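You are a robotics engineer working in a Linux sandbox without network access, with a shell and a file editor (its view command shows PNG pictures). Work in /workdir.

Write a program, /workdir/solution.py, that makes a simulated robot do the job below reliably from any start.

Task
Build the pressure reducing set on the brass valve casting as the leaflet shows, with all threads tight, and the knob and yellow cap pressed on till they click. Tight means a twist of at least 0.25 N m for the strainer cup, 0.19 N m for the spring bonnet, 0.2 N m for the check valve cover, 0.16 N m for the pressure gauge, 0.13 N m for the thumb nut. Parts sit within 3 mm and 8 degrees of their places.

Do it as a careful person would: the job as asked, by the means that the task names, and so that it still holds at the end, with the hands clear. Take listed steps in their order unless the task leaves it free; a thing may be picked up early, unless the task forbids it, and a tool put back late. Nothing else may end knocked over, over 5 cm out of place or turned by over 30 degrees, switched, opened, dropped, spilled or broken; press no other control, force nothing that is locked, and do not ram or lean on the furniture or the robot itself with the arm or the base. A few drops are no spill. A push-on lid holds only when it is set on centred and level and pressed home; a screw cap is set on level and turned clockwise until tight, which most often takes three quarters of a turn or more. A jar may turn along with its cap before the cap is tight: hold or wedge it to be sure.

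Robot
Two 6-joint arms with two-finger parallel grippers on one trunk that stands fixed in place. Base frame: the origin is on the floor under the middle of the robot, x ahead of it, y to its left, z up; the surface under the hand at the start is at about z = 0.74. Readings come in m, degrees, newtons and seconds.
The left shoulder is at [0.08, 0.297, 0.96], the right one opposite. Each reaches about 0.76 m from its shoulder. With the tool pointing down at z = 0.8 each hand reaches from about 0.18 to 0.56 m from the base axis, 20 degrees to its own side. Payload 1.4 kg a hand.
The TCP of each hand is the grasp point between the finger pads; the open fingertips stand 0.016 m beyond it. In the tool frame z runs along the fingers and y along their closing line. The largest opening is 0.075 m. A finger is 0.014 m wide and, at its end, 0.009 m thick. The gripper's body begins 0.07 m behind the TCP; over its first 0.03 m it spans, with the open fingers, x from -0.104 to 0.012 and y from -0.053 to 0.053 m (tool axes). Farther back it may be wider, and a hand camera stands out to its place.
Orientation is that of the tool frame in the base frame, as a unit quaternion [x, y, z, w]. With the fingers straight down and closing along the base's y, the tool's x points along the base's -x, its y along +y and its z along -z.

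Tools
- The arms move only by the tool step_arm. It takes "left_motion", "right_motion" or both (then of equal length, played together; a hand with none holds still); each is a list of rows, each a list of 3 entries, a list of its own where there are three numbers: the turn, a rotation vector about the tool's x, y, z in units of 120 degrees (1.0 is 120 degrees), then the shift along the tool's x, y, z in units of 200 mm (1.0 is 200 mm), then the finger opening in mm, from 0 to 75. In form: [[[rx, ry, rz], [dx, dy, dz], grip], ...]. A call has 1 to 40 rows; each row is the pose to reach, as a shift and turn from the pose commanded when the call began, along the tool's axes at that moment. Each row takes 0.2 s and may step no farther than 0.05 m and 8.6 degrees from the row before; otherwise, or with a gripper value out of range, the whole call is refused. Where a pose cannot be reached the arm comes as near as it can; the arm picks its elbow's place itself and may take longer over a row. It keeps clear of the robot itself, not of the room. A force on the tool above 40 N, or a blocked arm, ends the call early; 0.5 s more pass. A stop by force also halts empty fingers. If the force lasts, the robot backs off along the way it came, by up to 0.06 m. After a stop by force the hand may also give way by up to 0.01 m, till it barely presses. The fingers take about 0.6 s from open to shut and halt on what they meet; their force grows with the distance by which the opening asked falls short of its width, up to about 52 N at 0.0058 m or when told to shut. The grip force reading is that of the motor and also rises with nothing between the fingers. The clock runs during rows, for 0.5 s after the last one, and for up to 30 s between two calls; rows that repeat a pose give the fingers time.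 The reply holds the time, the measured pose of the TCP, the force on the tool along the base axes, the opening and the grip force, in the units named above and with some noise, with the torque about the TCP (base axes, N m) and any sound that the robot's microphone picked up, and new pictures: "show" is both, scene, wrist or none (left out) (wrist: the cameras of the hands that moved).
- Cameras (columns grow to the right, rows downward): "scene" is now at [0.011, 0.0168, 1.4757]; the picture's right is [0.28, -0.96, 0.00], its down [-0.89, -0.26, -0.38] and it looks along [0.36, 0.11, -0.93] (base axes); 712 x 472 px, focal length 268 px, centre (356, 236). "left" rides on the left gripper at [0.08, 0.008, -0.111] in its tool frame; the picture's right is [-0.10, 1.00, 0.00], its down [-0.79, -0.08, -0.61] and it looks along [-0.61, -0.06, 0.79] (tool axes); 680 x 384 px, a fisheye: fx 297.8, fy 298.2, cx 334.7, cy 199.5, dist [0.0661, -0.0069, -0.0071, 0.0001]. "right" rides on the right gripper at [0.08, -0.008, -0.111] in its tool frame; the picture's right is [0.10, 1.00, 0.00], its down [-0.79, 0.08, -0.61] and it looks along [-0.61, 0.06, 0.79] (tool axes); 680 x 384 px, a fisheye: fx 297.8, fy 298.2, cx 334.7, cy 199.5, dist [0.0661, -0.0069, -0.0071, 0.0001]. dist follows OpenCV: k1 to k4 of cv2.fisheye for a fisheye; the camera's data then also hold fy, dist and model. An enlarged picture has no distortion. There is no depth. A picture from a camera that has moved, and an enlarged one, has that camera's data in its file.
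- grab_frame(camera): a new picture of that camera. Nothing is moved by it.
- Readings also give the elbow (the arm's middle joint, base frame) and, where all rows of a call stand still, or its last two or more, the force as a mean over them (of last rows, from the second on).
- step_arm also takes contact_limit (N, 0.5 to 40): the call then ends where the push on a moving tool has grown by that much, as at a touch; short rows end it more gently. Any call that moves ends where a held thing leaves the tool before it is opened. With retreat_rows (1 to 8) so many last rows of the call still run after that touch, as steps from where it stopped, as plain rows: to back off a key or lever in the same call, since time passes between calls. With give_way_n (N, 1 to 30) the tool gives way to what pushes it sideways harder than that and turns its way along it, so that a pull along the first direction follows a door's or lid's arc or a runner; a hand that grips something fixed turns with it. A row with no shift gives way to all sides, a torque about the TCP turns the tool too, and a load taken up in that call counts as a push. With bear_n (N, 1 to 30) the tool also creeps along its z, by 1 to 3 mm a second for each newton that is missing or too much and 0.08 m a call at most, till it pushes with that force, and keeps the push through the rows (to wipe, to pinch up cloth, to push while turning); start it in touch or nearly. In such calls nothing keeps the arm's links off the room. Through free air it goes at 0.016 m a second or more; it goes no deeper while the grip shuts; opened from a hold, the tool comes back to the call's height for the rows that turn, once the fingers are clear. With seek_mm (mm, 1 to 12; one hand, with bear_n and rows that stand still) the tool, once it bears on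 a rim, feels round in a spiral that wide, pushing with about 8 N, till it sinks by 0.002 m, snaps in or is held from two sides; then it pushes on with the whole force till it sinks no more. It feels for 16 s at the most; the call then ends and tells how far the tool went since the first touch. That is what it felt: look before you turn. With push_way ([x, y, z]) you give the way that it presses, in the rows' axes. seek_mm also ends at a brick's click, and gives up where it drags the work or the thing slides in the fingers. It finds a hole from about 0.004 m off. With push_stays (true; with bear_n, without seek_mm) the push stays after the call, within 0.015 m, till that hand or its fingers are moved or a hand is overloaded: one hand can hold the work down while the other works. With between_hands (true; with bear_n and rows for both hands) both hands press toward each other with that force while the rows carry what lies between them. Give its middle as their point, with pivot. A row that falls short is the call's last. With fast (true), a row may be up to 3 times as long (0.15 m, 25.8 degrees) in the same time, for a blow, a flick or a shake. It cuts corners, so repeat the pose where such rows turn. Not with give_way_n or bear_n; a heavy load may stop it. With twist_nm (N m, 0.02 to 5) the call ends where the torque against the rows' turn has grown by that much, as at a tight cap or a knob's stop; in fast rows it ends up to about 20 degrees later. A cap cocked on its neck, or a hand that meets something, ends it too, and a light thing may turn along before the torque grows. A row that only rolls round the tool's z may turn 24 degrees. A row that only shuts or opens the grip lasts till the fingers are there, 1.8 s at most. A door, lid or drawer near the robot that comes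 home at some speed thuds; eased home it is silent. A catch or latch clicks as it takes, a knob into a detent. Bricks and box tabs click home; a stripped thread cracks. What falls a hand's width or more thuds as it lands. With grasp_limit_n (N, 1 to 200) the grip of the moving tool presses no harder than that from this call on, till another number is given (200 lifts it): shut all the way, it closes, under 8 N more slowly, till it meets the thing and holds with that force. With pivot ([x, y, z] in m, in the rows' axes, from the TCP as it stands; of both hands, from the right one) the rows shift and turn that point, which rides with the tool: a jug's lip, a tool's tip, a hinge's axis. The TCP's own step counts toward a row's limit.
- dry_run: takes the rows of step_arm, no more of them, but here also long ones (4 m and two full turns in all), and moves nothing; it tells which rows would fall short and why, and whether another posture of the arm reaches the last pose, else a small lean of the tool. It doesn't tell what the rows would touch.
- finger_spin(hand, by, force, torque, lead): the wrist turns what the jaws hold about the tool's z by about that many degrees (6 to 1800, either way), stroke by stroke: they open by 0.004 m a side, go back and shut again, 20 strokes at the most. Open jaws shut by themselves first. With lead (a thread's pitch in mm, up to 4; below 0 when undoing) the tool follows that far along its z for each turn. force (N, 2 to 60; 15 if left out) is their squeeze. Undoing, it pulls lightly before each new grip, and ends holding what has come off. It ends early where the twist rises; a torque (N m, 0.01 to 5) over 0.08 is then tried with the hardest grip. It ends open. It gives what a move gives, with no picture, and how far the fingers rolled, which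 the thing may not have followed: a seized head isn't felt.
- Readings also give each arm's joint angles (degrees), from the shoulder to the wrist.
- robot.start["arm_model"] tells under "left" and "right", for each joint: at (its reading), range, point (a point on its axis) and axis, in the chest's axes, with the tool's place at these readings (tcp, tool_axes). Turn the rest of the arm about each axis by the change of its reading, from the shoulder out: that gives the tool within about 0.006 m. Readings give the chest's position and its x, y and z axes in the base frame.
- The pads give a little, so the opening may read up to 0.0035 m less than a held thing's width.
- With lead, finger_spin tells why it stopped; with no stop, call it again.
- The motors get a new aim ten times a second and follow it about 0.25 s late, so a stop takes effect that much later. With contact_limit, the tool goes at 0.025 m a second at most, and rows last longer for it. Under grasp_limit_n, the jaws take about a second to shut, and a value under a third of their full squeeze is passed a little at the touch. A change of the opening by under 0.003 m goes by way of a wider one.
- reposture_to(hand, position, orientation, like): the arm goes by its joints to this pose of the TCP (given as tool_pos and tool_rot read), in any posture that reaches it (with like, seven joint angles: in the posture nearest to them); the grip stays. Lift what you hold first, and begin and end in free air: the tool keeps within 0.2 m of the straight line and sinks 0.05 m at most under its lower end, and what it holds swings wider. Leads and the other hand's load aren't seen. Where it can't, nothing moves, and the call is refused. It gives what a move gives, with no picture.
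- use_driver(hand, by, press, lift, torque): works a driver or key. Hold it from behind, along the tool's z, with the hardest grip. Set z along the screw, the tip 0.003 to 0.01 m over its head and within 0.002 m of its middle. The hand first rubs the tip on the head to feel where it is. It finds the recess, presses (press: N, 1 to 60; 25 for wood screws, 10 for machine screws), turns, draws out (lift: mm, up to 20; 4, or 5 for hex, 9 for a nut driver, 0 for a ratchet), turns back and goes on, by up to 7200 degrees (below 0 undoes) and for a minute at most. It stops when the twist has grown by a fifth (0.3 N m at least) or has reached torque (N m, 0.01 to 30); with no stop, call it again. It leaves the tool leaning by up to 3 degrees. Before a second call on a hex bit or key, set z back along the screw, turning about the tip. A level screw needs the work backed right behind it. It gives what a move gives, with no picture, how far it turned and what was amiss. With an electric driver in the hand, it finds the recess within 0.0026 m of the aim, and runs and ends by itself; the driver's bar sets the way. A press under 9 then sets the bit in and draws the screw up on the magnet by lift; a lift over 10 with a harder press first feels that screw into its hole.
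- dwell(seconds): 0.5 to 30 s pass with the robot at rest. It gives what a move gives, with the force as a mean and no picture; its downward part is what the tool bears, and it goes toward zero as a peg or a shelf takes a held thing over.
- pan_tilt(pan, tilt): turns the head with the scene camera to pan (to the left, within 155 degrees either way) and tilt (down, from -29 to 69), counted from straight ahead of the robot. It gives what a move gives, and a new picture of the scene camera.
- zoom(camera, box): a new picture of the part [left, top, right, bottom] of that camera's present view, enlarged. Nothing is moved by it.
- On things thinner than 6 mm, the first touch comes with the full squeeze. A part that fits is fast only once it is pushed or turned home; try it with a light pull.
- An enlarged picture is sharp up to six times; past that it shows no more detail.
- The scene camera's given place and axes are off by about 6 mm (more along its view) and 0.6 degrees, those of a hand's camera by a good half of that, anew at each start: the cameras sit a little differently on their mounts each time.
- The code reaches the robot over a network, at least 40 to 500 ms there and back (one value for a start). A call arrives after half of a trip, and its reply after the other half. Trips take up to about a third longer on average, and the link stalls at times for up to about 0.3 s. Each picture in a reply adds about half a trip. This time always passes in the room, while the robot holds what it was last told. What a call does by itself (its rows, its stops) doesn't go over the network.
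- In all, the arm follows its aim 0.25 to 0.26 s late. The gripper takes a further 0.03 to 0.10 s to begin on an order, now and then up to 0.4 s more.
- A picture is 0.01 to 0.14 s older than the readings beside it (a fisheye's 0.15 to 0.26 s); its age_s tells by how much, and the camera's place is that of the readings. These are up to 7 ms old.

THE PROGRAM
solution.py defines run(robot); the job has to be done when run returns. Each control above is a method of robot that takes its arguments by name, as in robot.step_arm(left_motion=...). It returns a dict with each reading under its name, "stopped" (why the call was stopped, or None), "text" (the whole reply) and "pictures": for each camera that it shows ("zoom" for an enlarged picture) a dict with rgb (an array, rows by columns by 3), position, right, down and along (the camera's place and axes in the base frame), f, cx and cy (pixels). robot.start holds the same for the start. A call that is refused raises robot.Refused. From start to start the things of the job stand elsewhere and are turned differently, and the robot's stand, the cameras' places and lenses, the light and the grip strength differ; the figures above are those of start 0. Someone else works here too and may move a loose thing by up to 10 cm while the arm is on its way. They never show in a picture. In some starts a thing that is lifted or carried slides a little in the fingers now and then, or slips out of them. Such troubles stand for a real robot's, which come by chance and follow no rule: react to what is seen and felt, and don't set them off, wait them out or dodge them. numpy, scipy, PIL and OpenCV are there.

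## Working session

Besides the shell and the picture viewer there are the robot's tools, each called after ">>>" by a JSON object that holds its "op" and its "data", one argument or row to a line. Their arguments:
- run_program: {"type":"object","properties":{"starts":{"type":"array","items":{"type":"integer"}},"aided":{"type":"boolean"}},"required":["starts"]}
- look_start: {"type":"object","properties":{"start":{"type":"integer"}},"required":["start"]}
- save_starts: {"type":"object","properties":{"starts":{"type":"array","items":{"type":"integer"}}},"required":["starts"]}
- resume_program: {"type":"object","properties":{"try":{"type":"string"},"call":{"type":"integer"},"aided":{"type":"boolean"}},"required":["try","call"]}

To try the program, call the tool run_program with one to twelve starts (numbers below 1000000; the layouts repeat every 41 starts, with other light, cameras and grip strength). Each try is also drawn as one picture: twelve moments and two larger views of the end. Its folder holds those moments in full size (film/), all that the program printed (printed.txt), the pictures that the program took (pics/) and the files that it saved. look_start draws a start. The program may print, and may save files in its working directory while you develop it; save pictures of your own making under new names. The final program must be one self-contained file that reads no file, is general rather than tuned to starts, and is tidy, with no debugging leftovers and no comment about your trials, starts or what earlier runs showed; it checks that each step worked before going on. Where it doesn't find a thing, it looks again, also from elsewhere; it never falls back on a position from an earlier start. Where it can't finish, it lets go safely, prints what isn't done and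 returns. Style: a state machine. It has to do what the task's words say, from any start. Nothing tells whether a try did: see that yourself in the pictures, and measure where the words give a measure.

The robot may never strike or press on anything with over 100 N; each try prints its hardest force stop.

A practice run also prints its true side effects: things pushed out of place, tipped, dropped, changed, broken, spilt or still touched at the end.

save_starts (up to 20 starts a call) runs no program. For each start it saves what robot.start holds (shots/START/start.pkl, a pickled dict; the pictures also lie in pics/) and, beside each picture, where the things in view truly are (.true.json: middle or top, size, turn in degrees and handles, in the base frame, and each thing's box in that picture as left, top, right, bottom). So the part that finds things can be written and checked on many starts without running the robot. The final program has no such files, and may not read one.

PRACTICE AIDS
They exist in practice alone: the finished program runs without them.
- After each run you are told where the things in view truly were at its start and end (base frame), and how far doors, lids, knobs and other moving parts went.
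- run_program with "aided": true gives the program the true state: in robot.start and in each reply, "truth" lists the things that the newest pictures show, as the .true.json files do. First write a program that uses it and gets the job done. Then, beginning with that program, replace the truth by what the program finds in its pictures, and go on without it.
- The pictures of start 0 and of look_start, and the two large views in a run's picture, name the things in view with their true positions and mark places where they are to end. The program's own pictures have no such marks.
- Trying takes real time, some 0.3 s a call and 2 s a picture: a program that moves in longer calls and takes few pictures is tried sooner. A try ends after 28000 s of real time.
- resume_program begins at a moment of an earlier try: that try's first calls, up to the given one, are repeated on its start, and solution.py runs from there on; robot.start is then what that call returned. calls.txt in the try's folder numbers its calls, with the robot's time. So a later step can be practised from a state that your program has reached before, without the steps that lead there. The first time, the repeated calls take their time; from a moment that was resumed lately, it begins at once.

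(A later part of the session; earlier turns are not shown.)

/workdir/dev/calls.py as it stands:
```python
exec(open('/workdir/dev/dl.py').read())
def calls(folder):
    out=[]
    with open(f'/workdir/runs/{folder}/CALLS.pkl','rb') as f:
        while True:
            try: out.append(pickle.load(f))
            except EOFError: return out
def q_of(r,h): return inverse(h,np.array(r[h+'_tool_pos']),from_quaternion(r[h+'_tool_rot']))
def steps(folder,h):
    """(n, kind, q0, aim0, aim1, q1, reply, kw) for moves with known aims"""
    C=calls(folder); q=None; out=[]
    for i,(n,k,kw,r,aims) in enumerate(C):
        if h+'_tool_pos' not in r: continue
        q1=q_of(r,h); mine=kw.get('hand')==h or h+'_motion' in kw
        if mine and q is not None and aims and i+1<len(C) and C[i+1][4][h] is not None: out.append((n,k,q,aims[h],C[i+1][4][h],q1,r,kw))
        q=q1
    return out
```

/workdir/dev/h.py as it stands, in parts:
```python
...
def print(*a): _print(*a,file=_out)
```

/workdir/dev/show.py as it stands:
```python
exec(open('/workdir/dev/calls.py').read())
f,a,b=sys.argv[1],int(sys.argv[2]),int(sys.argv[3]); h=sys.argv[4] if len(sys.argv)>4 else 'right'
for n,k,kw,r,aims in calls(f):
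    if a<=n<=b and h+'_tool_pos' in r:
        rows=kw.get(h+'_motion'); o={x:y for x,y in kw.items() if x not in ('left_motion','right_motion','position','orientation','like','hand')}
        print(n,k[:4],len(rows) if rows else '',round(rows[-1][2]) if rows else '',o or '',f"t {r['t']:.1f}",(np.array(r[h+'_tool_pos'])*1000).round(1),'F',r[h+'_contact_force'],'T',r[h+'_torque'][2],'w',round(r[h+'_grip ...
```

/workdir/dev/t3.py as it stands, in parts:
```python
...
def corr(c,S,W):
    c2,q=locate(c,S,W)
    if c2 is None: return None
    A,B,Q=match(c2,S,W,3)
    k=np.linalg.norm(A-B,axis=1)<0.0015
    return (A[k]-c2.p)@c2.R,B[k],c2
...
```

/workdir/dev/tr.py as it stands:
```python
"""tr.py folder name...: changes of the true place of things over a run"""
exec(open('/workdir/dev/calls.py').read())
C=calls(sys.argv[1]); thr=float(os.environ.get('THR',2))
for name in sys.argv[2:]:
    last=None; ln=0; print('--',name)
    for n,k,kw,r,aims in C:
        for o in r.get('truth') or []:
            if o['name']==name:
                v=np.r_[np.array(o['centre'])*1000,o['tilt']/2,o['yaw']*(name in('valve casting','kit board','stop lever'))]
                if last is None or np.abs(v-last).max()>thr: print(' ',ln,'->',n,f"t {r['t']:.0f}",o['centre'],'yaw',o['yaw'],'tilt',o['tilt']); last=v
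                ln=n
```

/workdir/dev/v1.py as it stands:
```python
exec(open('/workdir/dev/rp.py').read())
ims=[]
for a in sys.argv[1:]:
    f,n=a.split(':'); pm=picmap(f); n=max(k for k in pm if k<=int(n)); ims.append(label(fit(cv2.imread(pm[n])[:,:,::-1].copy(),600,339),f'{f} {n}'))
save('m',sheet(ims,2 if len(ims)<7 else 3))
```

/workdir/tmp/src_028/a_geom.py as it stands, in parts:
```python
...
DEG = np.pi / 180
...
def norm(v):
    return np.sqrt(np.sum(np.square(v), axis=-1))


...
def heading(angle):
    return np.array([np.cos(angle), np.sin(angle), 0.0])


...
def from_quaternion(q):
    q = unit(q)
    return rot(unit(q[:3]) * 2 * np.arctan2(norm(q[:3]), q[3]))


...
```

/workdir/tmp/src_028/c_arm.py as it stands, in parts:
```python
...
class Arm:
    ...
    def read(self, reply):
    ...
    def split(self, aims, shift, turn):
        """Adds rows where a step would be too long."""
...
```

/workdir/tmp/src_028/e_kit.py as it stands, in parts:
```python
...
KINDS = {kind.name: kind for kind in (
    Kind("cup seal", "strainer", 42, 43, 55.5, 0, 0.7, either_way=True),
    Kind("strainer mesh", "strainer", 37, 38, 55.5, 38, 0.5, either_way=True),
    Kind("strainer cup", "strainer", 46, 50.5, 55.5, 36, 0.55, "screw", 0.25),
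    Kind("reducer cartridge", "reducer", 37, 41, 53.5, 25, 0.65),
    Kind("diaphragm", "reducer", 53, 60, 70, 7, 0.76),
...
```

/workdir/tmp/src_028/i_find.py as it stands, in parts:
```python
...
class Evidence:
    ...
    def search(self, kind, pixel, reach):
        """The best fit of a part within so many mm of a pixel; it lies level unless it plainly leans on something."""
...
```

```bash
cd /workdir; cat > dev/x3.py <<'E'
"""true error of the line-up, in the tool's axes: truth at line-up minus truth when seated minus believed offset"""
exec(open('/workdir/dev/calls.py').read())
import glob,collections
rows=collections.defaultdict(list)
for run in sys.argv[1:]:
  for d in sorted(glob.glob(f'/workdir/runs/{run}_start*')):
    f=d.split('/')[-1]
    try: C={c[0]:c for c in calls(f)}; L=open(d+'/OUT.txt').read().split('\n')
    except Exception: continue
    part=None; pend=[]; hd=None
    def tr(n,name):
        for o in C[n][3].get('truth') or []:
            if o['name']==name: return o
    for l in L:
        if l.startswith('=='): part=l[3:].split(' t ')[0]; pend=[]
        m=re.search(r'held .* d \[(.*?)\]',l)
        if m: hd=np.array(m[1].split(),float)
        m=re.search(r'enter (\w+) .*L\[([^\]]*)\] S\[([^\]]*)\].* n (\d+)',l)
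        if m:
            n=int(m[4])
            while C[n][1]!='reposture_to' or C[n-1][1]!='reposture_to': n-=1
            pend.append((n,np.array(m[2].split(),float),'E[' in l,hd))
        m=re.search(r'SEEN.* n (\d+)',l)
        if m and pend:
            e=tr(int(m[1]),part); c1=tr(int(m[1]),'valve casting')
            for n,Lo,seek,hd in pend:
                a=tr(n,part); c0=tr(n,'valve casting')
                if not(a and e and c0 and c1) or np.abs(np.array(c0['centre'])-c1['centre']).max()>0.0005 or c0['yaw']!=c1['yaw'] : continue
                R=from_quaternion(C[n][3]['right_tool_rot'])
                err=(np.array(a['centre'])-e['centre'])*1000; dz=(a['foot_top_z'][0]+a['foot_top_z'][1]-KINDS[part].height)/2*1000-740-Lo[2]
                err[2]=0; tot=R.T@err; err[:2]-=Lo[:2]
                rows[part].append([*(R.T@err)[:2],dz,hd[0],seek,*tot[:2]]); 
                if seek and os.environ.get('V'): print(f,part,np.round(rows[part][-1],1))
            pend=[]
np.set_printoptions(precision=2,suppress=True)
for p in KINDS:
    if rows[p]:
        A=np.array(rows[p]); print(f'{p:18s} n {len(A):2d} mean xyz',A[:,:3].mean(0),'sd',A[:,:3].std(0),'seek',int(A[:,4].sum()),'corr(x,held dx) %.2f corr(x,z) %.2f'%(np.corrcoef(A[:,0],A[:,3])[0,1],np.corrcoef(A[:,0],A[:,2])[0,1]))
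E
V=1 python3 dev/x3.py 027 028 2>&1 | grep -v Warn
```

```text
027_start11 cup seal [-0.3  0.7 -0.2 -0.1  1.  -0.2  1.4]
027_start11 check valve [ 1.9  0.6  2.4 -2.4  1.   1.8  0.8]
027_start12 slip ring [ 1.3  0.1  0.8 -0.2  1.   0.9 -0.4]
027_start12 fibre washer [1.9 0.8 0.1 1.6 1.  2.2 0.4]
027_start13 slip ring [ 0.9  1.   0.  -0.6  1.   1.5  1.6]
027_start13 fibre washer [ 1.   0.9  0.9 -0.7  1.   1.   0.1]
027_start16 cup seal [ 2.2  0.1  2.3 -1.   1.   3.1  0.8]
027_start16 cup seal [ 1.9 -1.3  2.3 -1.2  1.   1.9 -1.1]
027_start16 cup seal [ 1.6 -1.   1.7 -0.9  1.   2.  -0.1]
027_start16 slip ring [ 0.2 -0.3  0.2  0.2  1.   0.9 -0.4]
027_start2 cup seal [ 0.5 -0.3  2.1 -0.6  1.   1.2  0.7]
027_start3 cup seal [ 1.4 -0.2  1.8 -1.1  1.   2.2  0.3]
027_start3 slip ring [ 0.4 -0.1  0.1 -0.4  1.   0.8 -0.6]
027_start3 fibre washer [ 0.9  0.3  0.4  1.1  1.   1.4 -0.1]
027_start4 slip ring [0.3 0.5 0.3 1.7 1.  0.5 0.9]
027_start4 fibre washer [ 1.3  0.7  0.4 -0.4  1.   1.8  0.9]
027_start4 check valve cover [-0.1 -0.  -1.3  1.1  1.  -0.7  0.7]
027_start5 cup seal [ 0.8 -1.5  2.2 -1.   1.   1.6 -1.2]
027_start5 slip ring [-1.   0.7  0.  -0.1  1.   0.   0. ]
027_start5 fibre washer [ 1.1  0.1 -0.3  0.7  1.   1.  -1. ]
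027_start6 cup seal [ 0.5 -1.   1.5 -0.6  1.   0.7 -1.3]
027_start7 strainer mesh [-1.1  0.3  0.1 -0.1  1.  -2.1  0.6]
027_start7 strainer mesh [-0.2  1.  -0.8 -0.7  1.  -1.2  0.8]
027_start7 strainer mesh [-1.4  0.8  0.4 -0.7  1.  -2.1  0.6]
027_start7 fibre washer [ 2.  -0.5  2.3  2.2  1.   1.9  0.5]
027_start7 fibre washer [ 1.3 -0.2  1.6  3.   1.   1.9  0.5]
027_start7 fibre washer [ 3.  -0.   2.3  1.2  1.   3.2 -0.2]
027_start7 fibre washer [ 2.1 -0.2  0.8  1.2  1.   2.2 -0.5]
027_start7 fibre washer [ 2.8 -0.3  1.7  1.   1.   2.4 -1.4]
027_start8 diaphragm [ 1.6  0.5 -0.   0.9  1.   0.7  0.7]
027_start8 check valve [ 2.1  0.5  1.1 -1.   1.   1.9  0.7]
027_start9 fibre washer [ 1.1  0.3  0.8  1.5  1.   1.2 -0.7]
027_start9 fibre washer [ 0.8 -1.3  1.7  1.9  1.   1.2 -0.7]
027_start9 fibre washer [ 2.2 -0.8  1.3  0.8  1.   2.2 -0.5]
027_start9 fibre washer [ 1.4 -0.3  0.8  0.9  1.   1.2 -0.7]
027_start9 fibre washer [ 0.7 -0.7  1.5  0.2  1.   1.   0.2]
028_start10 test point cap [ 0.7  0.   1.4  1.3  1.   1.2 -0.7]
028_start11 diaphragm [ 1.4 -0.6  1.3 -2.6  1.   2.1 -0.6]
028_start18 coil spring [-1.7  1.3 -0.9  1.1  1.  -2.1  2.3]
028_start22 cup seal [ 0.8 -0.3  0.4  0.3  1.   1.   0.1]
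028_start23 slip ring [ 4.4  2.1 13.8  1.5  1.   5.6  2.2]
028_start23 slip ring [ 3.8 -0.2 13.   1.5  1.   4.5 -0.4]
028_start23 slip ring [ 4.5 -0.2 13.5  1.6  1.   5.4 -0. ]
028_start23 slip ring [ 3.8 -1.1 14.2  1.7  1.   4.8 -1.3]
028_start23 slip ring [ 2.2  3.8 13.2  0.1  1.   2.   3. ]
028_start23 slip ring [ 2.5  2.1 14.3  0.9  1.   2.4  2. ]
028_start23 slip ring [-0.6  1.9 15.1  5.7  1.   0.2  2.2]
028_start5 coil spring [-2.   3.   0.2  0.8  1.  -2.9  3. ]
028_start5 spring plate [-3.6  0.4  0.7  3.   1.  -4.4  0.6]
028_start9 fibre washer [ 1.9 -0.7  0.7 -1.3  1.   2.2 -0.5]
028_start9 fibre washer [ 1.5 -0.6  0.8 -1.4  1.   1.9  0.5]
cup seal           n 25 mean xyz [ 0.52 -0.24  1.34] sd [0.74 0.61 0.76] seek 9 corr(x,held dx) -0.05 corr(x,z) 0.31
strainer mesh      n 27 mean xyz [-0.79 -0.04 -0.03] sd [0.79 0.68 0.54] seek 3 corr(x,held dx) 0.08 corr(x,z) 0.22
reducer cartridge  n 19 mean xyz [ 0.29 -0.25  0.31] sd [0.59 0.81 0.71] seek 0 corr(x,held dx) -0.22 corr(x,z) 0.36
diaphragm          n 23 mean xyz [ 0.41 -0.01  0.56] sd [0.72 0.63 3.25] seek 2 corr(x,held dx) -0.39 corr(x,z) -0.20
slip ring          n 29 mean xyz [0.76 0.18 3.61] sd [1.56 1.17 5.82] seek 13 corr(x,held dx) 0.24 corr(x,z) 0.76
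coil spring        n 23 mean xyz [-1.09  0.3  -0.06] sd [0.83 0.76 0.61] seek 2 corr(x,held dx) -0.08 corr(x,z) -0.08
spring plate       n 22 mean xyz [-0.47 -0.23  0.09] sd [1.1  0.76 1.03] seek 1 corr(x,held dx) -0.30 corr(x,z) 0.13
spring bonnet      n  5 mean xyz [-0.4   0.65 -0.2 ] sd [0.64 0.62 0.15] seek 0 corr(x,held dx) 0.33 corr(x,z) -0.61
setting knob       n 22 mean xyz [ 0.55 -0.15  0.  ] sd [0.65 0.57 0.83] seek 0 corr(x,held dx) -0.06 corr(x,z) 0.15
fibre washer       n 32 mean xyz [ 1.11 -0.03  0.78] sd [0.86 0.57 0.68] seek 17 corr(x,held dx) 0.16 corr(x,z) 0.48
check valve        n 23 mean xyz [ 0.73 -0.16  0.74] sd [0.82 0.61 0.96] seek 2 corr(x,held dx) -0.10 corr(x,z) 0.28
check valve cover  n  7 mean xyz [ 0.27  0.06 -0.29] sd [0.44 0.52 0.73] seek 1 corr(x,held dx) -0.56 corr(x,z) 0.81
test point cap     n 18 mean xyz [1.26 0.03 0.54] sd [0.53 0.48 0.45] seek 1 corr(x,held dx) -0.55 corr(x,z) 0.17
pressure gauge     n  6 mean xyz [ 0.32 -0.52  0.37] sd [0.37 0.83 0.62] seek 0 corr(x,held dx) 0.41 corr(x,z) 0.14
stop lever         n 18 mean xyz [-0.2  -0.04  0.01] sd [0.53 0.53 0.67] seek 0 corr(x,held dx) 0.06 corr(x,z) 0.26
thumb nut          n  5 mean xyz [ 50.19 -33.35   0.86] sd [97.94 67.34  1.08] seek 0 corr(x,held dx) -0.99 corr(x,z) 0.94
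```

```bash
cd /workdir; cat > dev/x3.py <<'E'
"""true error of the line-up, in the tool's axes: truth at line-up minus the port's true place minus believed offset"""
exec(open('/workdir/dev/calls.py').read())
import glob,collections
np.set_printoptions(precision=2,suppress=True)
res={}
for run in sys.argv[1:]:
  rows=res[run]=collections.defaultdict(list)
  for d in sorted(sum((glob.glob(f'/workdir/runs/{r}_start*') for r in run.split('+')),[])):
    f=d.split('/')[-1]
    if f in('028_start23',): continue
    try: C={c[0]:c for c in calls(f)}; L=open(d+'/OUT.txt').read().split('\n')
    except Exception: continue
    part=None; pend=[]
    def tr(n,name):
        for o in C[n][3].get('truth') or []:
            if o['name']==name: return o
    for l in L:
        if l.startswith('=='): part=l[3:].split(' t ')[0]; pend=[]
        m=re.search(r'enter (\w+) .*L\[([^\]]*)\] S\[([^\]]*)\].* n (\d+)',l)
        if m and not pend:
            n=int(m[4])
            while C[n][1]!='reposture_to' or C[n-1][1]!='reposture_to': n-=1
            pend.append((n,np.array(m[2].split(),float),'E[' in l))
        m=re.search(r'SEEN.* n (\d+)',l)
        if m and pend:
            e=tr(int(m[1]),part); c1=tr(int(m[1]),'valve casting')
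            for n,Lo,seek in pend:
                a=tr(n,part); c0=tr(n,'valve casting')
                if not(a and c0): continue
                port=[np.array(c0['centre'])+KINDS[part].port*heading(c0['yaw']*DEG)]
                if e and c1 and np.abs(np.array(c0['centre'])-c1['centre']).max()<0.0005 and c0['yaw']==c1['yaw'] and 'BAD' not in l: port.append(np.array(e['centre']))
                if part=='stop lever': port=port[1:]
                if not port: continue
                R=from_quaternion(C[n][3]['right_tool_rot'])
                err=(np.array(a['centre'])-np.mean(port,0))*1000; dz=(a['foot_top_z'][0]+a['foot_top_z'][1]-KINDS[part].height)/2*1000-740-Lo[2]
                err[2]=0; err[:2]-=Lo[:2]
                if abs(dz)<5 and norm(err)<6: rows[part].append([*(R.T@err)[:2],dz,seek,min(a['tilt'],180-a['tilt'])])
            pend=[]
for p in KINDS:
    print(f'{p:18s}',' | '.join(f"n {len(A):2d} m {A[:,0].mean():5.2f} {A[:,1].mean():5.2f} {A[:,2].mean():5.2f} sd {A[:,0].std():.2f} {A[:,1].std():.2f} {A[:,2].std():.2f} seek {int(A[:,3].sum())} tilt {A[:,4].mean():.1f}" for A in (np.array(res[r][p]) for r in res) if len(A)))
E
python3 dev/x3.py 027 028 2>&1 | grep -v Warn; diff tmp/src_027/k_hands.py tmp/src_028/k_hands.py | grep -n -A12 -B2 "drift" | head -50
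```

```text
cup seal           n 12 m  0.21  0.02  1.23 sd 0.79 0.54 0.92 seek 6 tilt 2.0 | n 11 m -0.05 -0.07  1.51 sd 0.68 0.59 1.02 seek 2 tilt 1.8
strainer mesh      n 12 m -0.65  0.45  0.01 sd 0.57 0.55 0.61 seek 1 tilt 1.2 | n 11 m -0.94 -0.13 -0.01 sd 0.78 0.89 0.46 seek 0 tilt 1.2
strainer cup       n 12 m -0.80  1.11 -0.04 sd 0.91 1.24 0.52 seek 0 tilt 0.5 | n 11 m -1.23  0.18 -0.66 sd 0.86 1.43 1.08 seek 1 tilt 0.4
reducer cartridge  n 12 m  0.43  0.24  0.38 sd 0.48 1.04 0.61 seek 0 tilt 1.5 | n 11 m  0.46  0.09  0.21 sd 0.65 1.24 0.70 seek 0 tilt 1.7
diaphragm          n 12 m  1.03  0.46 -0.20 sd 0.74 0.79 0.88 seek 1 tilt 0.2 | n 10 m  0.94 -0.09 -0.01 sd 0.60 1.19 0.74 seek 1 tilt 0.3
slip ring          n 12 m  1.07  0.47  0.41 sd 0.56 0.66 0.46 seek 6 tilt 0.8 | n 10 m  0.75 -0.42  0.27 sd 0.52 1.13 0.66 seek 0 tilt 0.6
coil spring        n 12 m -0.82  0.71  0.03 sd 0.50 0.48 0.41 seek 0 tilt 0.9 | n 10 m -1.19  0.59 -0.10 sd 0.94 1.36 0.78 seek 2 tilt 1.3
spring plate       n 12 m  0.07  0.25 -0.22 sd 0.83 1.34 1.19 seek 0 tilt 0.5 | n 10 m -0.66 -0.10  0.46 sd 1.04 0.90 0.62 seek 1 tilt 0.3
spring bonnet      n 12 m -0.85  1.14 -0.81 sd 0.98 1.06 0.78 seek 1 tilt 0.2 | n 10 m -0.84 -0.12 -0.72 sd 1.17 0.98 0.57 seek 0 tilt 0.0
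setting knob       n 12 m  0.49  0.33  0.12 sd 0.79 0.58 0.86 seek 0 tilt 0.0 | n 10 m  0.52 -0.25 -0.13 sd 0.63 1.15 0.78 seek 0 tilt 0.0
fibre washer       n 11 m  1.78  0.38  0.75 sd 0.64 0.42 0.67 seek 7 tilt 0.8 | n  9 m  1.23 -0.20  0.24 sd 0.75 0.85 0.53 seek 1 tilt 0.0
check valve        n 12 m  1.39  0.32  0.66 sd 0.80 0.72 1.18 seek 2 tilt 1.9 | n  9 m  1.04 -0.39  0.72 sd 0.43 0.61 0.52 seek 0 tilt 1.6
check valve cover  n 11 m  1.72  0.60 -0.08 sd 0.64 0.35 0.60 seek 2 tilt 0.9 | n 10 m  1.68  0.18  0.26 sd 0.86 0.80 0.83 seek 1 tilt 0.9
test point cap     n 10 m  1.50 -0.10  0.67 sd 0.45 0.36 0.31 seek 0 tilt 0.6 | n  9 m  1.27  0.30  0.43 sd 0.44 0.60 0.52 seek 2 tilt 1.2
pressure gauge     n 10 m  0.05  0.57  0.03 sd 0.82 0.94 1.03 seek 1 tilt 0.9 | n  7 m  0.51 -0.11  0.24 sd 0.49 1.06 0.60 seek 0 tilt 0.1
stop lever         n  9 m -0.35  0.20  0.02 sd 0.44 0.53 0.54 seek 0 tilt 0.8 | n  9 m -0.04 -0.28  0.01 sd 0.56 0.40 0.77 seek 0 tilt 1.3
thumb nut          n  9 m -0.62 -0.23  0.66 sd 1.12 1.17 0.63 seek 2 tilt 0.6 | n  7 m  0.02 -1.01  0.76 sd 1.39 0.73 0.92 seek 0 tilt 0.9
```

```bash
cd /workdir; THR=2 python3 dev/tr.py 028_start22 'cup seal' | sed -n '13,18p'; for s in 20 21; do awk -v p="== fibre washer t" 'index($0,p)==1{f=1;next} /^== /{f=0} f' runs/028_start$s/OUT.txt | tr -s ' ' | cut -c1-200 | head -9; done; python3 dev/show.py 028_start20 862 877 | grep -v dwel | cut -c1-150;  python3 dev/show.py 028_start21 812 831 left | grep -v dwel| cut -c1-150; THR=1 python3 dev/tr.py 028_start21 'fibre washer' | head; rm -f tmp/m.png; python3 dev/v1.py 028_start20:865 028_start20:912 028_start21:818 028_start21:859
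```

```text
  101 -> 102 t 143 [0.32, -0.107, 0.788] yaw -6.0 tilt 10
  256 -> 257 t 326 [0.321, -0.106, 0.784] yaw -6.0 tilt 0
  364 -> 365 t 501 [0.323, -0.107, 0.79] yaw -7.0 tilt 1
  365 -> 366 t 508 [0.326, -0.107, 0.784] yaw -7.0 tilt 0
  387 -> 388 t 543 [0.299, -0.329, 0.918] yaw -28.0 tilt 2
  392 -> 393 t 550 [0.305, -0.331, 0.902] yaw -28.0 tilt 1
 look r fibre washer mat 1 c0.86 [0.91] moved [-0.6 1.13 0.02] tilt 0 0 n 868
!! fetch the fingers did not get down to the fibre washer t 1278 n 875 {'name': 'fibre washer', 'centre': [0.314, 0.11, 0.766], 'size': [0.032, 0.032, 0.004], 'yaw': -90.0, 'tilt': 0, 'foot_top_z': [0
Setback in fetch: the fingers did not get down to the fibre washer
SURVEY t 1300 missing [] casting [ 381.04 -194.97] 46 sh 0.52 tilted {'thumb nut': 20, 'test point cap': 180} mem 347
 look r fibre washer mat 1 c0.96 [0.9] moved [ 1.22 -0.04 0.05] tilt 0 0 n 901
 closed at [-0.09 -0.45 -0.06]
 pick r fibre washer c 1.4 lean 0 at [0.31 0.1 ] w 33/31.7 ok True t 1322
 yaw 65 span -65 30 d 389
 held [0.69] d [ 1.58 0.41 -0. ] axis [ 0.51 -0.06]
 look l fibre washer mat 1 c0.83 [0.93] moved [ 0.46 0.83 -0.08] tilt 0 0 n 821
!! fetch the fingers did not close on the fibre washer as they should t 1143 n 829 {'name': 'fibre washer', 'centre': [0.42, 0.174, 0.763], 'size': [0.032, 0.032, 0.004], 'yaw': -53.0, 'tilt': 29, 'fo
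Setback in fetch: the fingers did not close on the fibre washer as they should
SURVEY t 1167 missing [] casting [ 462.51 -200.46] -95 sh 0.43 tilted {'test point cap': 90} mem 346
 look r fibre washer mat 1 c0.03 s0.08 s0.09 s0.07 [] moved None tilt None 29 n 859
!! fetch the fibre washer is not where it was seen t 1183 n 859 {'name': 'fibre washer', 'centre': [0.42, 0.174, 0.763], 'size': [0.032, 0.032, 0.004], 'yaw': -53.0, 'tilt': 29, 'foot_top_z': [0.751, 
Setback in fetch: the fibre washer is not where it was seen
SURVEY t 1203 missing ['fibre washer'] casting [ 462.56 -200.47] -95 sh 0.43 tilted {'test point cap': 90} mem 346
 scan left [0.29 0.48] ['fibre washer']
863 step 8 47 {'fast': True} t 1265.2 [312.8 107.1 908.2] F [-3.7, -8.2, -2.0] T -0.04 w 46.6 0.1 roll -71.2  
864 step 4 47  t 1266.8 [313.2 108.  809.7] F [1.0, 5.4, -0.3] T -0.06 w 46.6 0.0 roll -71.1  
869 repo    t 1272.6 [313.  108.1 792.8] F [0.6, -0.5, 1.1] T -0.05 w 46.6 0.1 roll -71.0  
870 repo    t 1273.6 [313.1 109.4 788.5] F [0.0, 1.3, 2.1] T 0.05 w 46.6 0.0 roll -70.9  
871 repo    t 1274.5 [313.5 107.8 785.9] F [-0.8, -0.3, 0.6] T -0.02 w 46.6 0.1 roll -71.0  
872 repo    t 1275.6 [312.9 106.8 782.7] F [-2.4, -2.4, 1.6] T -0.03 w 46.6 0.1 roll -71.0  
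873 repo    t 1276.5 [313.1 107.2 782.8] F [-2.8, -5.3, 0.5] T -0.02 w 46.6 0.0 roll -70.9  
874 repo    t 1277.5 [315.3 109.9 785.5] F [-3.2, -3.6, 0.7] T -0.03 w 46.6 0.1 roll -71.0  
875 repo    t 1278.5 [313.4 105.8 779.3] F [2.7, 4.7, -0.3] T -0.01 w 46.6 0.0 roll -71.0  
876 repo    t 1279.5 [312.4 105.  778.8] F [-1.4, -2.3, -1.1] T -0.02 w 46.6 0.0 roll -71.0  
877 step 14 47  t 1283.2 [313.8 101.  924.2] F [-2.4, -4.2, -2.1] T 0.03 w 46.6 0.0 roll -71.3  
817 step 5 49 {'fast': True} t 1130.0 [412.5 151.2 809.1] F [-4.1, 1.4, 0.4] T -0.04 w 49.7 0.2 roll 2.6  
822 repo    t 1135.1 [412.3 149.6 791.5] F [0.9, 0.3, 2.0] T -0.06 w 49.7 0.0 roll 2.9  
823 repo    t 1136.0 [412.2 151.1 783.3] F [-0.7, -0.5, 2.5] T 0.02 w 49.7 0.0 roll 2.8  
824 repo    t 1136.9 [412.5 151.2 783.7] F [2.0, -0.7, 0.1] T 0.05 w 49.7 0.2 roll 2.6  
825 repo    t 1137.9 [412.8 152.3 783.7] F [-0.6, 0.4, -0.3] T 0.03 w 49.7 0.1 roll 2.5  
826 repo    t 1138.8 [413.3 152.6 783.5] F [0.3, -1.4, 0.6] T 0.0 w 49.7 0.0 roll 2.5  
827 repo    t 1139.7 [412.8 152.1 783.8] F [-1.6, 0.1, 0.8] T -0.01 w 49.7 0.1 roll 2.5  
828 step 1 0  t 1141.5 [413.1 151.9 784.2] F [0.1, 0.5, -0.6] T 0.01 w 3.3 58.0 roll 2.5  
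829 step 1 49  t 1142.6 [413.  151.7 784.1] F [-0.5, -0.6, 0.2] T -0.04 w 49.1 0.1 roll 2.5  
830 repo    t 1143.5 [412.9 151.5 784.2] F [-0.2, 0.6, -0.1] T -0.03 w 49.1 0.0 roll 2.5  
831 step 1 57  t 1144.6 [412.8 151.4 784.2] F [-0.2, -0.4, -0.7] T 0.04 w 57.3 0.1 roll 2.5  
-- fibre washer
  0 -> 1 t 1 [0.414, 0.16, 0.766] yaw -90.0 tilt 0
  827 -> 828 t 1142 [0.42, 0.174, 0.772] yaw -58.0 tilt 2
  828 -> 829 t 1143 [0.42, 0.174, 0.763] yaw -53.0 tilt 29
```

View /workdir/tmp/m.png

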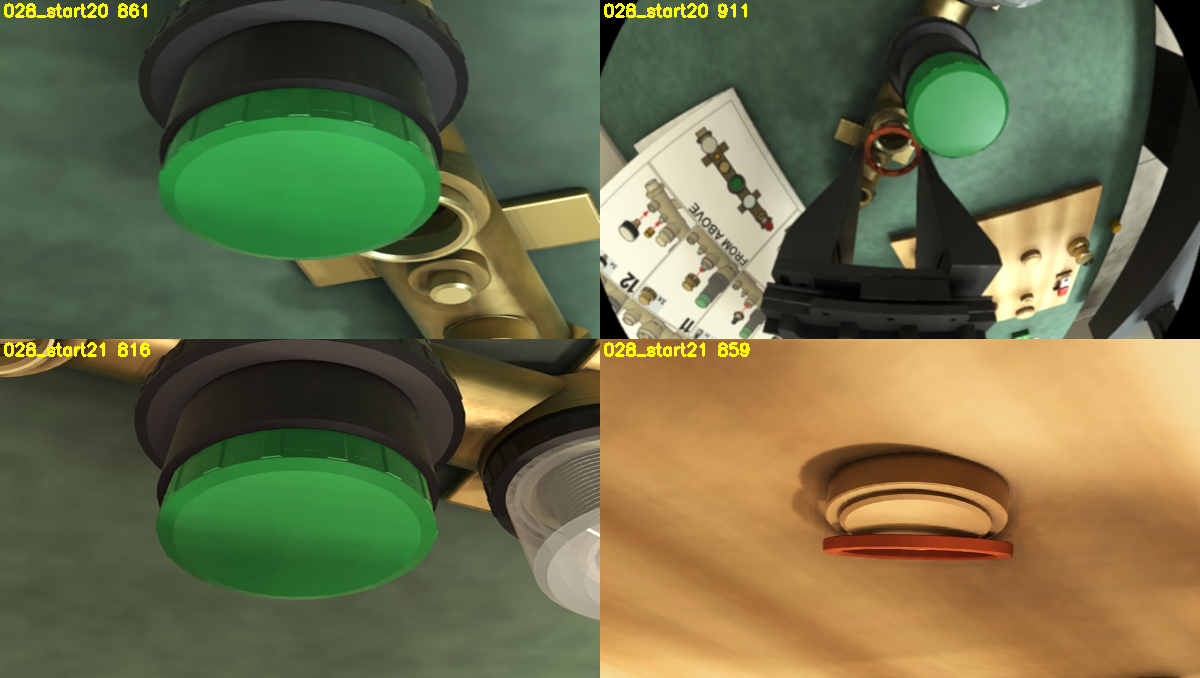

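```bash
cd /workdir; cat dev/off.py | cut -c1-220 | head -30; grep -h "closed at" runs/028_start*/OUT.txt | tr -d '[]' | awk '{n++; x+=$3; y+=$4; z+=$5; xx+=$3*$3; yy+=$4*$4; zz+=$5*$5; if($5>1.2)h++; if($5>2)hh++} END{print n, x/n,y/n,z/n, sqrt(xx/n),sqrt(yy/n),sqrt(zz/n),h,hh}'; grep -h -B1 "pick . fibre\|pick . cup seal" runs/028_start*/OUT.txt | grep -v "^--" | paste - - | tr -s ' ' | cut -c1-130
```

```text
"""offline planning: hands_at(folder, n) gives a Handling as it stood at call n"""
exec(open('/workdir/dev/rp.py').read())
class OffArm(Arm):
    def __init__(s,hand,x=None,mount=None):
        s.hand=hand; s.model=ArmModel(hand); s.play=np.zeros(6); s.grip=s.width=75.; s.aim=None
        if x is not None: s.model.x=x.copy()
        s.q=inverse(hand,HOME[hand],tool_turn(0)); s.mount_p,s.mount_R,s.camera=mount
    def blocked(s,postures):
        cloud=gripper_cloud(0,40)[::2]
        return np.array([BODY.distance(placed(cloud,*s.model.pose(q,s.play))).min()<-0.004 for q in postures])
class OffRig: pass
def kept(folder):
    fn=f'/workdir/keep/{folder}.pkl'
    if not os.path.exists(fn):
        n,wide,T=next(head_sets(folder)); weight=MatMap(T).weight>0
        C={c[0]:c[3] for c in calls(folder)}; R=recs(folder); X={}; M={}
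        for h in SIDE:
            m=ArmModel(h); last=None
            for r in R[1:]:
                if 'models' in r: m.x=r['models'][h]; continue
                k=max(k for k in C if k<=r['n'] and h+'_tool_pos' in C[k]); q=q_of(C[k],h)
                if last is None or norm(q-last)>0.05: m.learn(q,np.zeros(6),*r['arms'][h][:2],np.diag([1e-6]*3+[1e-5]*3)); last=q
            X[h]=m.x; cam=load(f'/workdir/start0/pics/000_{h}.png'); cam.rgb=None
            r0=dict(left=([0.3057,0.2506,0.9742],[0,1,.003,.002]),right=([0.2697,-0.0334,0.9759],[-.003,1,.004,-.001]))[h]; p,Rr=np.array(r0[0]),from_quaternion(r0[1])
            M[h]=(Rr.T@(cam.p-p),Rr.T@cam.R,cam.__dict__)
        pickle.dump(dict(weight=np.packbits(weight),X=X,M=M,recs=R),open(fn,'wb'))
    return pickle.load(open(fn,'rb'))
def hands_at(folder,n,tags=None):
    K=kept(folder); r=[r for r in K['recs'] if r['n']<=n and (tags is None or r['tag'] in tags)][-1]
    rig=OffRig(); rig.board=Board(*r['board']); rig.mat=OffRig(); rig.mat.grid=plane_grid(MAP_ORIGIN,MAP_SHAPE,MM,TABLE_Z); rig.mat.weight=np.unpackbits(K['weight']).reshape(MAP_SHAPE)
323 -0.165387 -0.071548 0.097678 0.826514 0.642633 1.09831 37 8
 closed at [-1.29 0.01 -0.61]	 pick l cup seal c 2.8 lean 0 at [0.37 0.27] w 43/41.4 ok True t 102
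 closed at [0.76 0.61 0.86]	 pick r cup seal c 1.7 lean 0 at [0.31 0.02] w 43/41.4 ok True t 136
 closed at [-0.59 0.17 0.06]	 pick r fibre washer c 1.3 lean 0 at [0.37 0.06] w 33/31.0 ok True t 1142
 closed at [-0.25 -0.14 0.66]	 pick l cup seal c 2.3 lean 0 at [0.32 0.26] w 43/41.6 ok True t 128
 closed at [-0.59 -0.11 0.17]	 pick r cup seal c 0.9 lean 0 at [ 0.31 -0.09] w 43/41.6 ok True t 162
 closed at [-1.2 -0.77 -0.95]	 pick r fibre washer c 1.0 lean 0 at [0.32 0.05] w 33/30.8 ok True t 1067
 closed at [-1.18 -0.18 -0.43]	 pick l cup seal c 2.5 lean 0 at [0.46 0.22] w 43/41.6 ok True t 117
 closed at [-0.44 0.46 1.36]	 pick r cup seal c 1.1 lean 0 at [0.33 0.06] w 43/41.2 ok True t 150
 closed at [ 0.07 -0.54 -0.39]	 pick r fibre washer c 1.6 lean 0 at [0.46 0.01] w 33/30.7 ok True t 1220
 closed at [ 0.09 -0.21 -0.17]	 pick l cup seal c 2.4 lean 0 at [0.41 0.35] w 43/41.2 ok True t 88
 closed at [0.57 0.33 1.48]	 pick r cup seal c 1.1 lean 0 at [ 0.4 -0. ] w 43/41.5 ok True t 118
 closed at [0.92 0.11 0.06]	 pick l fibre washer c 2.5 lean 0 at [0.41 0.14] w 33/30.8 ok True t 1020
 closed at [-0.12 -0.06 1.24]	 pick r fibre washer c 1.0 lean 0 at [ 0.41 -0.02] w 33/31.0 ok True t 1085
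 closed at [0.17 0.13 0.48]	 pick l cup seal c 2.4 lean 0 at [0.42 0.37] w 43/41.7 ok True t 97
 closed at [-0.72 -1.29 0.97]	 pick r cup seal c 0.9 lean 0 at [ 0.3 -0.08] w 43/41.5 ok True t 128
 closed at [0.11 0.32 0.7 ]	 pick l fibre washer c 2.5 lean 0 at [0.42 0.16] w 33/31.1 ok True t 1149
 closed at [-1.42 -1.25 -1.12]	 pick r fibre washer c 0.9 lean 0 at [ 0.35 -0.04] w 33/31.7 ok True t 1184
 closed at [-0.88 0.31 -0.8 ]	 pick l cup seal c 2.4 lean 0 at [0.31 0.31] w 43/41.3 ok True t 177
 closed at [ 0.88 -0.13 1.18]	 pick r cup seal c 0.9 lean 0 at [ 0.32 -0.04] w 43/41.7 ok True t 210
 closed at [-0.09 -0.45 -0.06]	 pick r fibre washer c 1.4 lean 0 at [0.31 0.1 ] w 33/31.7 ok True t 1322
 closed at [1.63 0.49 1.54]	 pick l cup seal c 2.4 lean 0 at [0.4 0.37] w 43/41.3 ok True t 103
 closed at [ 0.25 0.85 -0.07]	 pick r cup seal c 1.1 lean 0 at [0.27 0.06] w 43/41.8 ok True t 138
 closed at [-0.74 -0.07 -0.45]	 pick l cup seal c 2.4 lean 0 at [0.37 0.38] w 43/41.3 ok True t 86
 closed at [-0.65 -1.03 -0.69]	 pick r cup seal c 0.9 lean 0 at [ 0.4 -0.03] w 43/41.6 ok True t 112
 closed at [0.03 0.24 1.12]	 pick l cup seal c 2.4 lean 0 at [0.41 0.27] w 43/41.4 ok True t 127
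 closed at [ 0.15 -0.24 -0.31]	 pick r cup seal c 1.3 lean 0 at [ 0.42 -0. ] w 43/41.1 ok True t 156
 closed at [-0.58 0.46 -0.36]	 pick l cup seal c 2.3 lean 0 at [0.31 0.37] w 43/41.7 ok True t 140
 closed at [-0.15 0.16 -0.59]	 pick r cup seal c 1.7 lean 0 at [ 0.39 -0.04] w 43/41.7 ok True t 172
 closed at [ 0.88 -0.07 1.07]	 pick r fibre washer c 2.0 lean 0 at [0.31 0.16] w 33/31.1 ok True t 1083
 closed at [-0.51 -0.23 0.09]	 pick l cup seal c 2.4 lean 0 at [0.46 0.42] w 43/41.2 ok True t 140
 closed at [0.61 0.54 0.48]	 pick r cup seal c 0.9 lean 0 at [ 0.34 -0.06] w 43/41.7 ok True t 174
 closed at [-0.37 -0.69 0.45]	 pick l fibre washer c 2.5 lean 0 at [0.46 0.21] w 33/31.2 ok True t 1161
 closed at [-0.28 -0.35 0.43]	 pick r fibre washer c 0.9 lean 0 at [ 0.34 -0.06] w 33/30.9 ok True t 1191
 closed at [-0.56 0.02 1.09]	 pick l cup seal c 2.4 lean 0 at [0.41 0.27] w 43/41.4 ok True t 100
 closed at [-0.4 -1.1 -1.34]	 pick r cup seal c 1.0 lean 0 at [0.36 0. ] w 43/41.4 ok True t 129
 closed at [-0.36 -0.29 -0.46]	 pick r fibre washer c 1.5 lean 0 at [0.41 0.06] w 33/30.7 ok True t 1307
 closed at [0.13 0.25 0.58]	 pick r fibre washer c 1.1 lean 0 at [ 0.31 -0.22] w 33/31.2 ok True t 1496
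```

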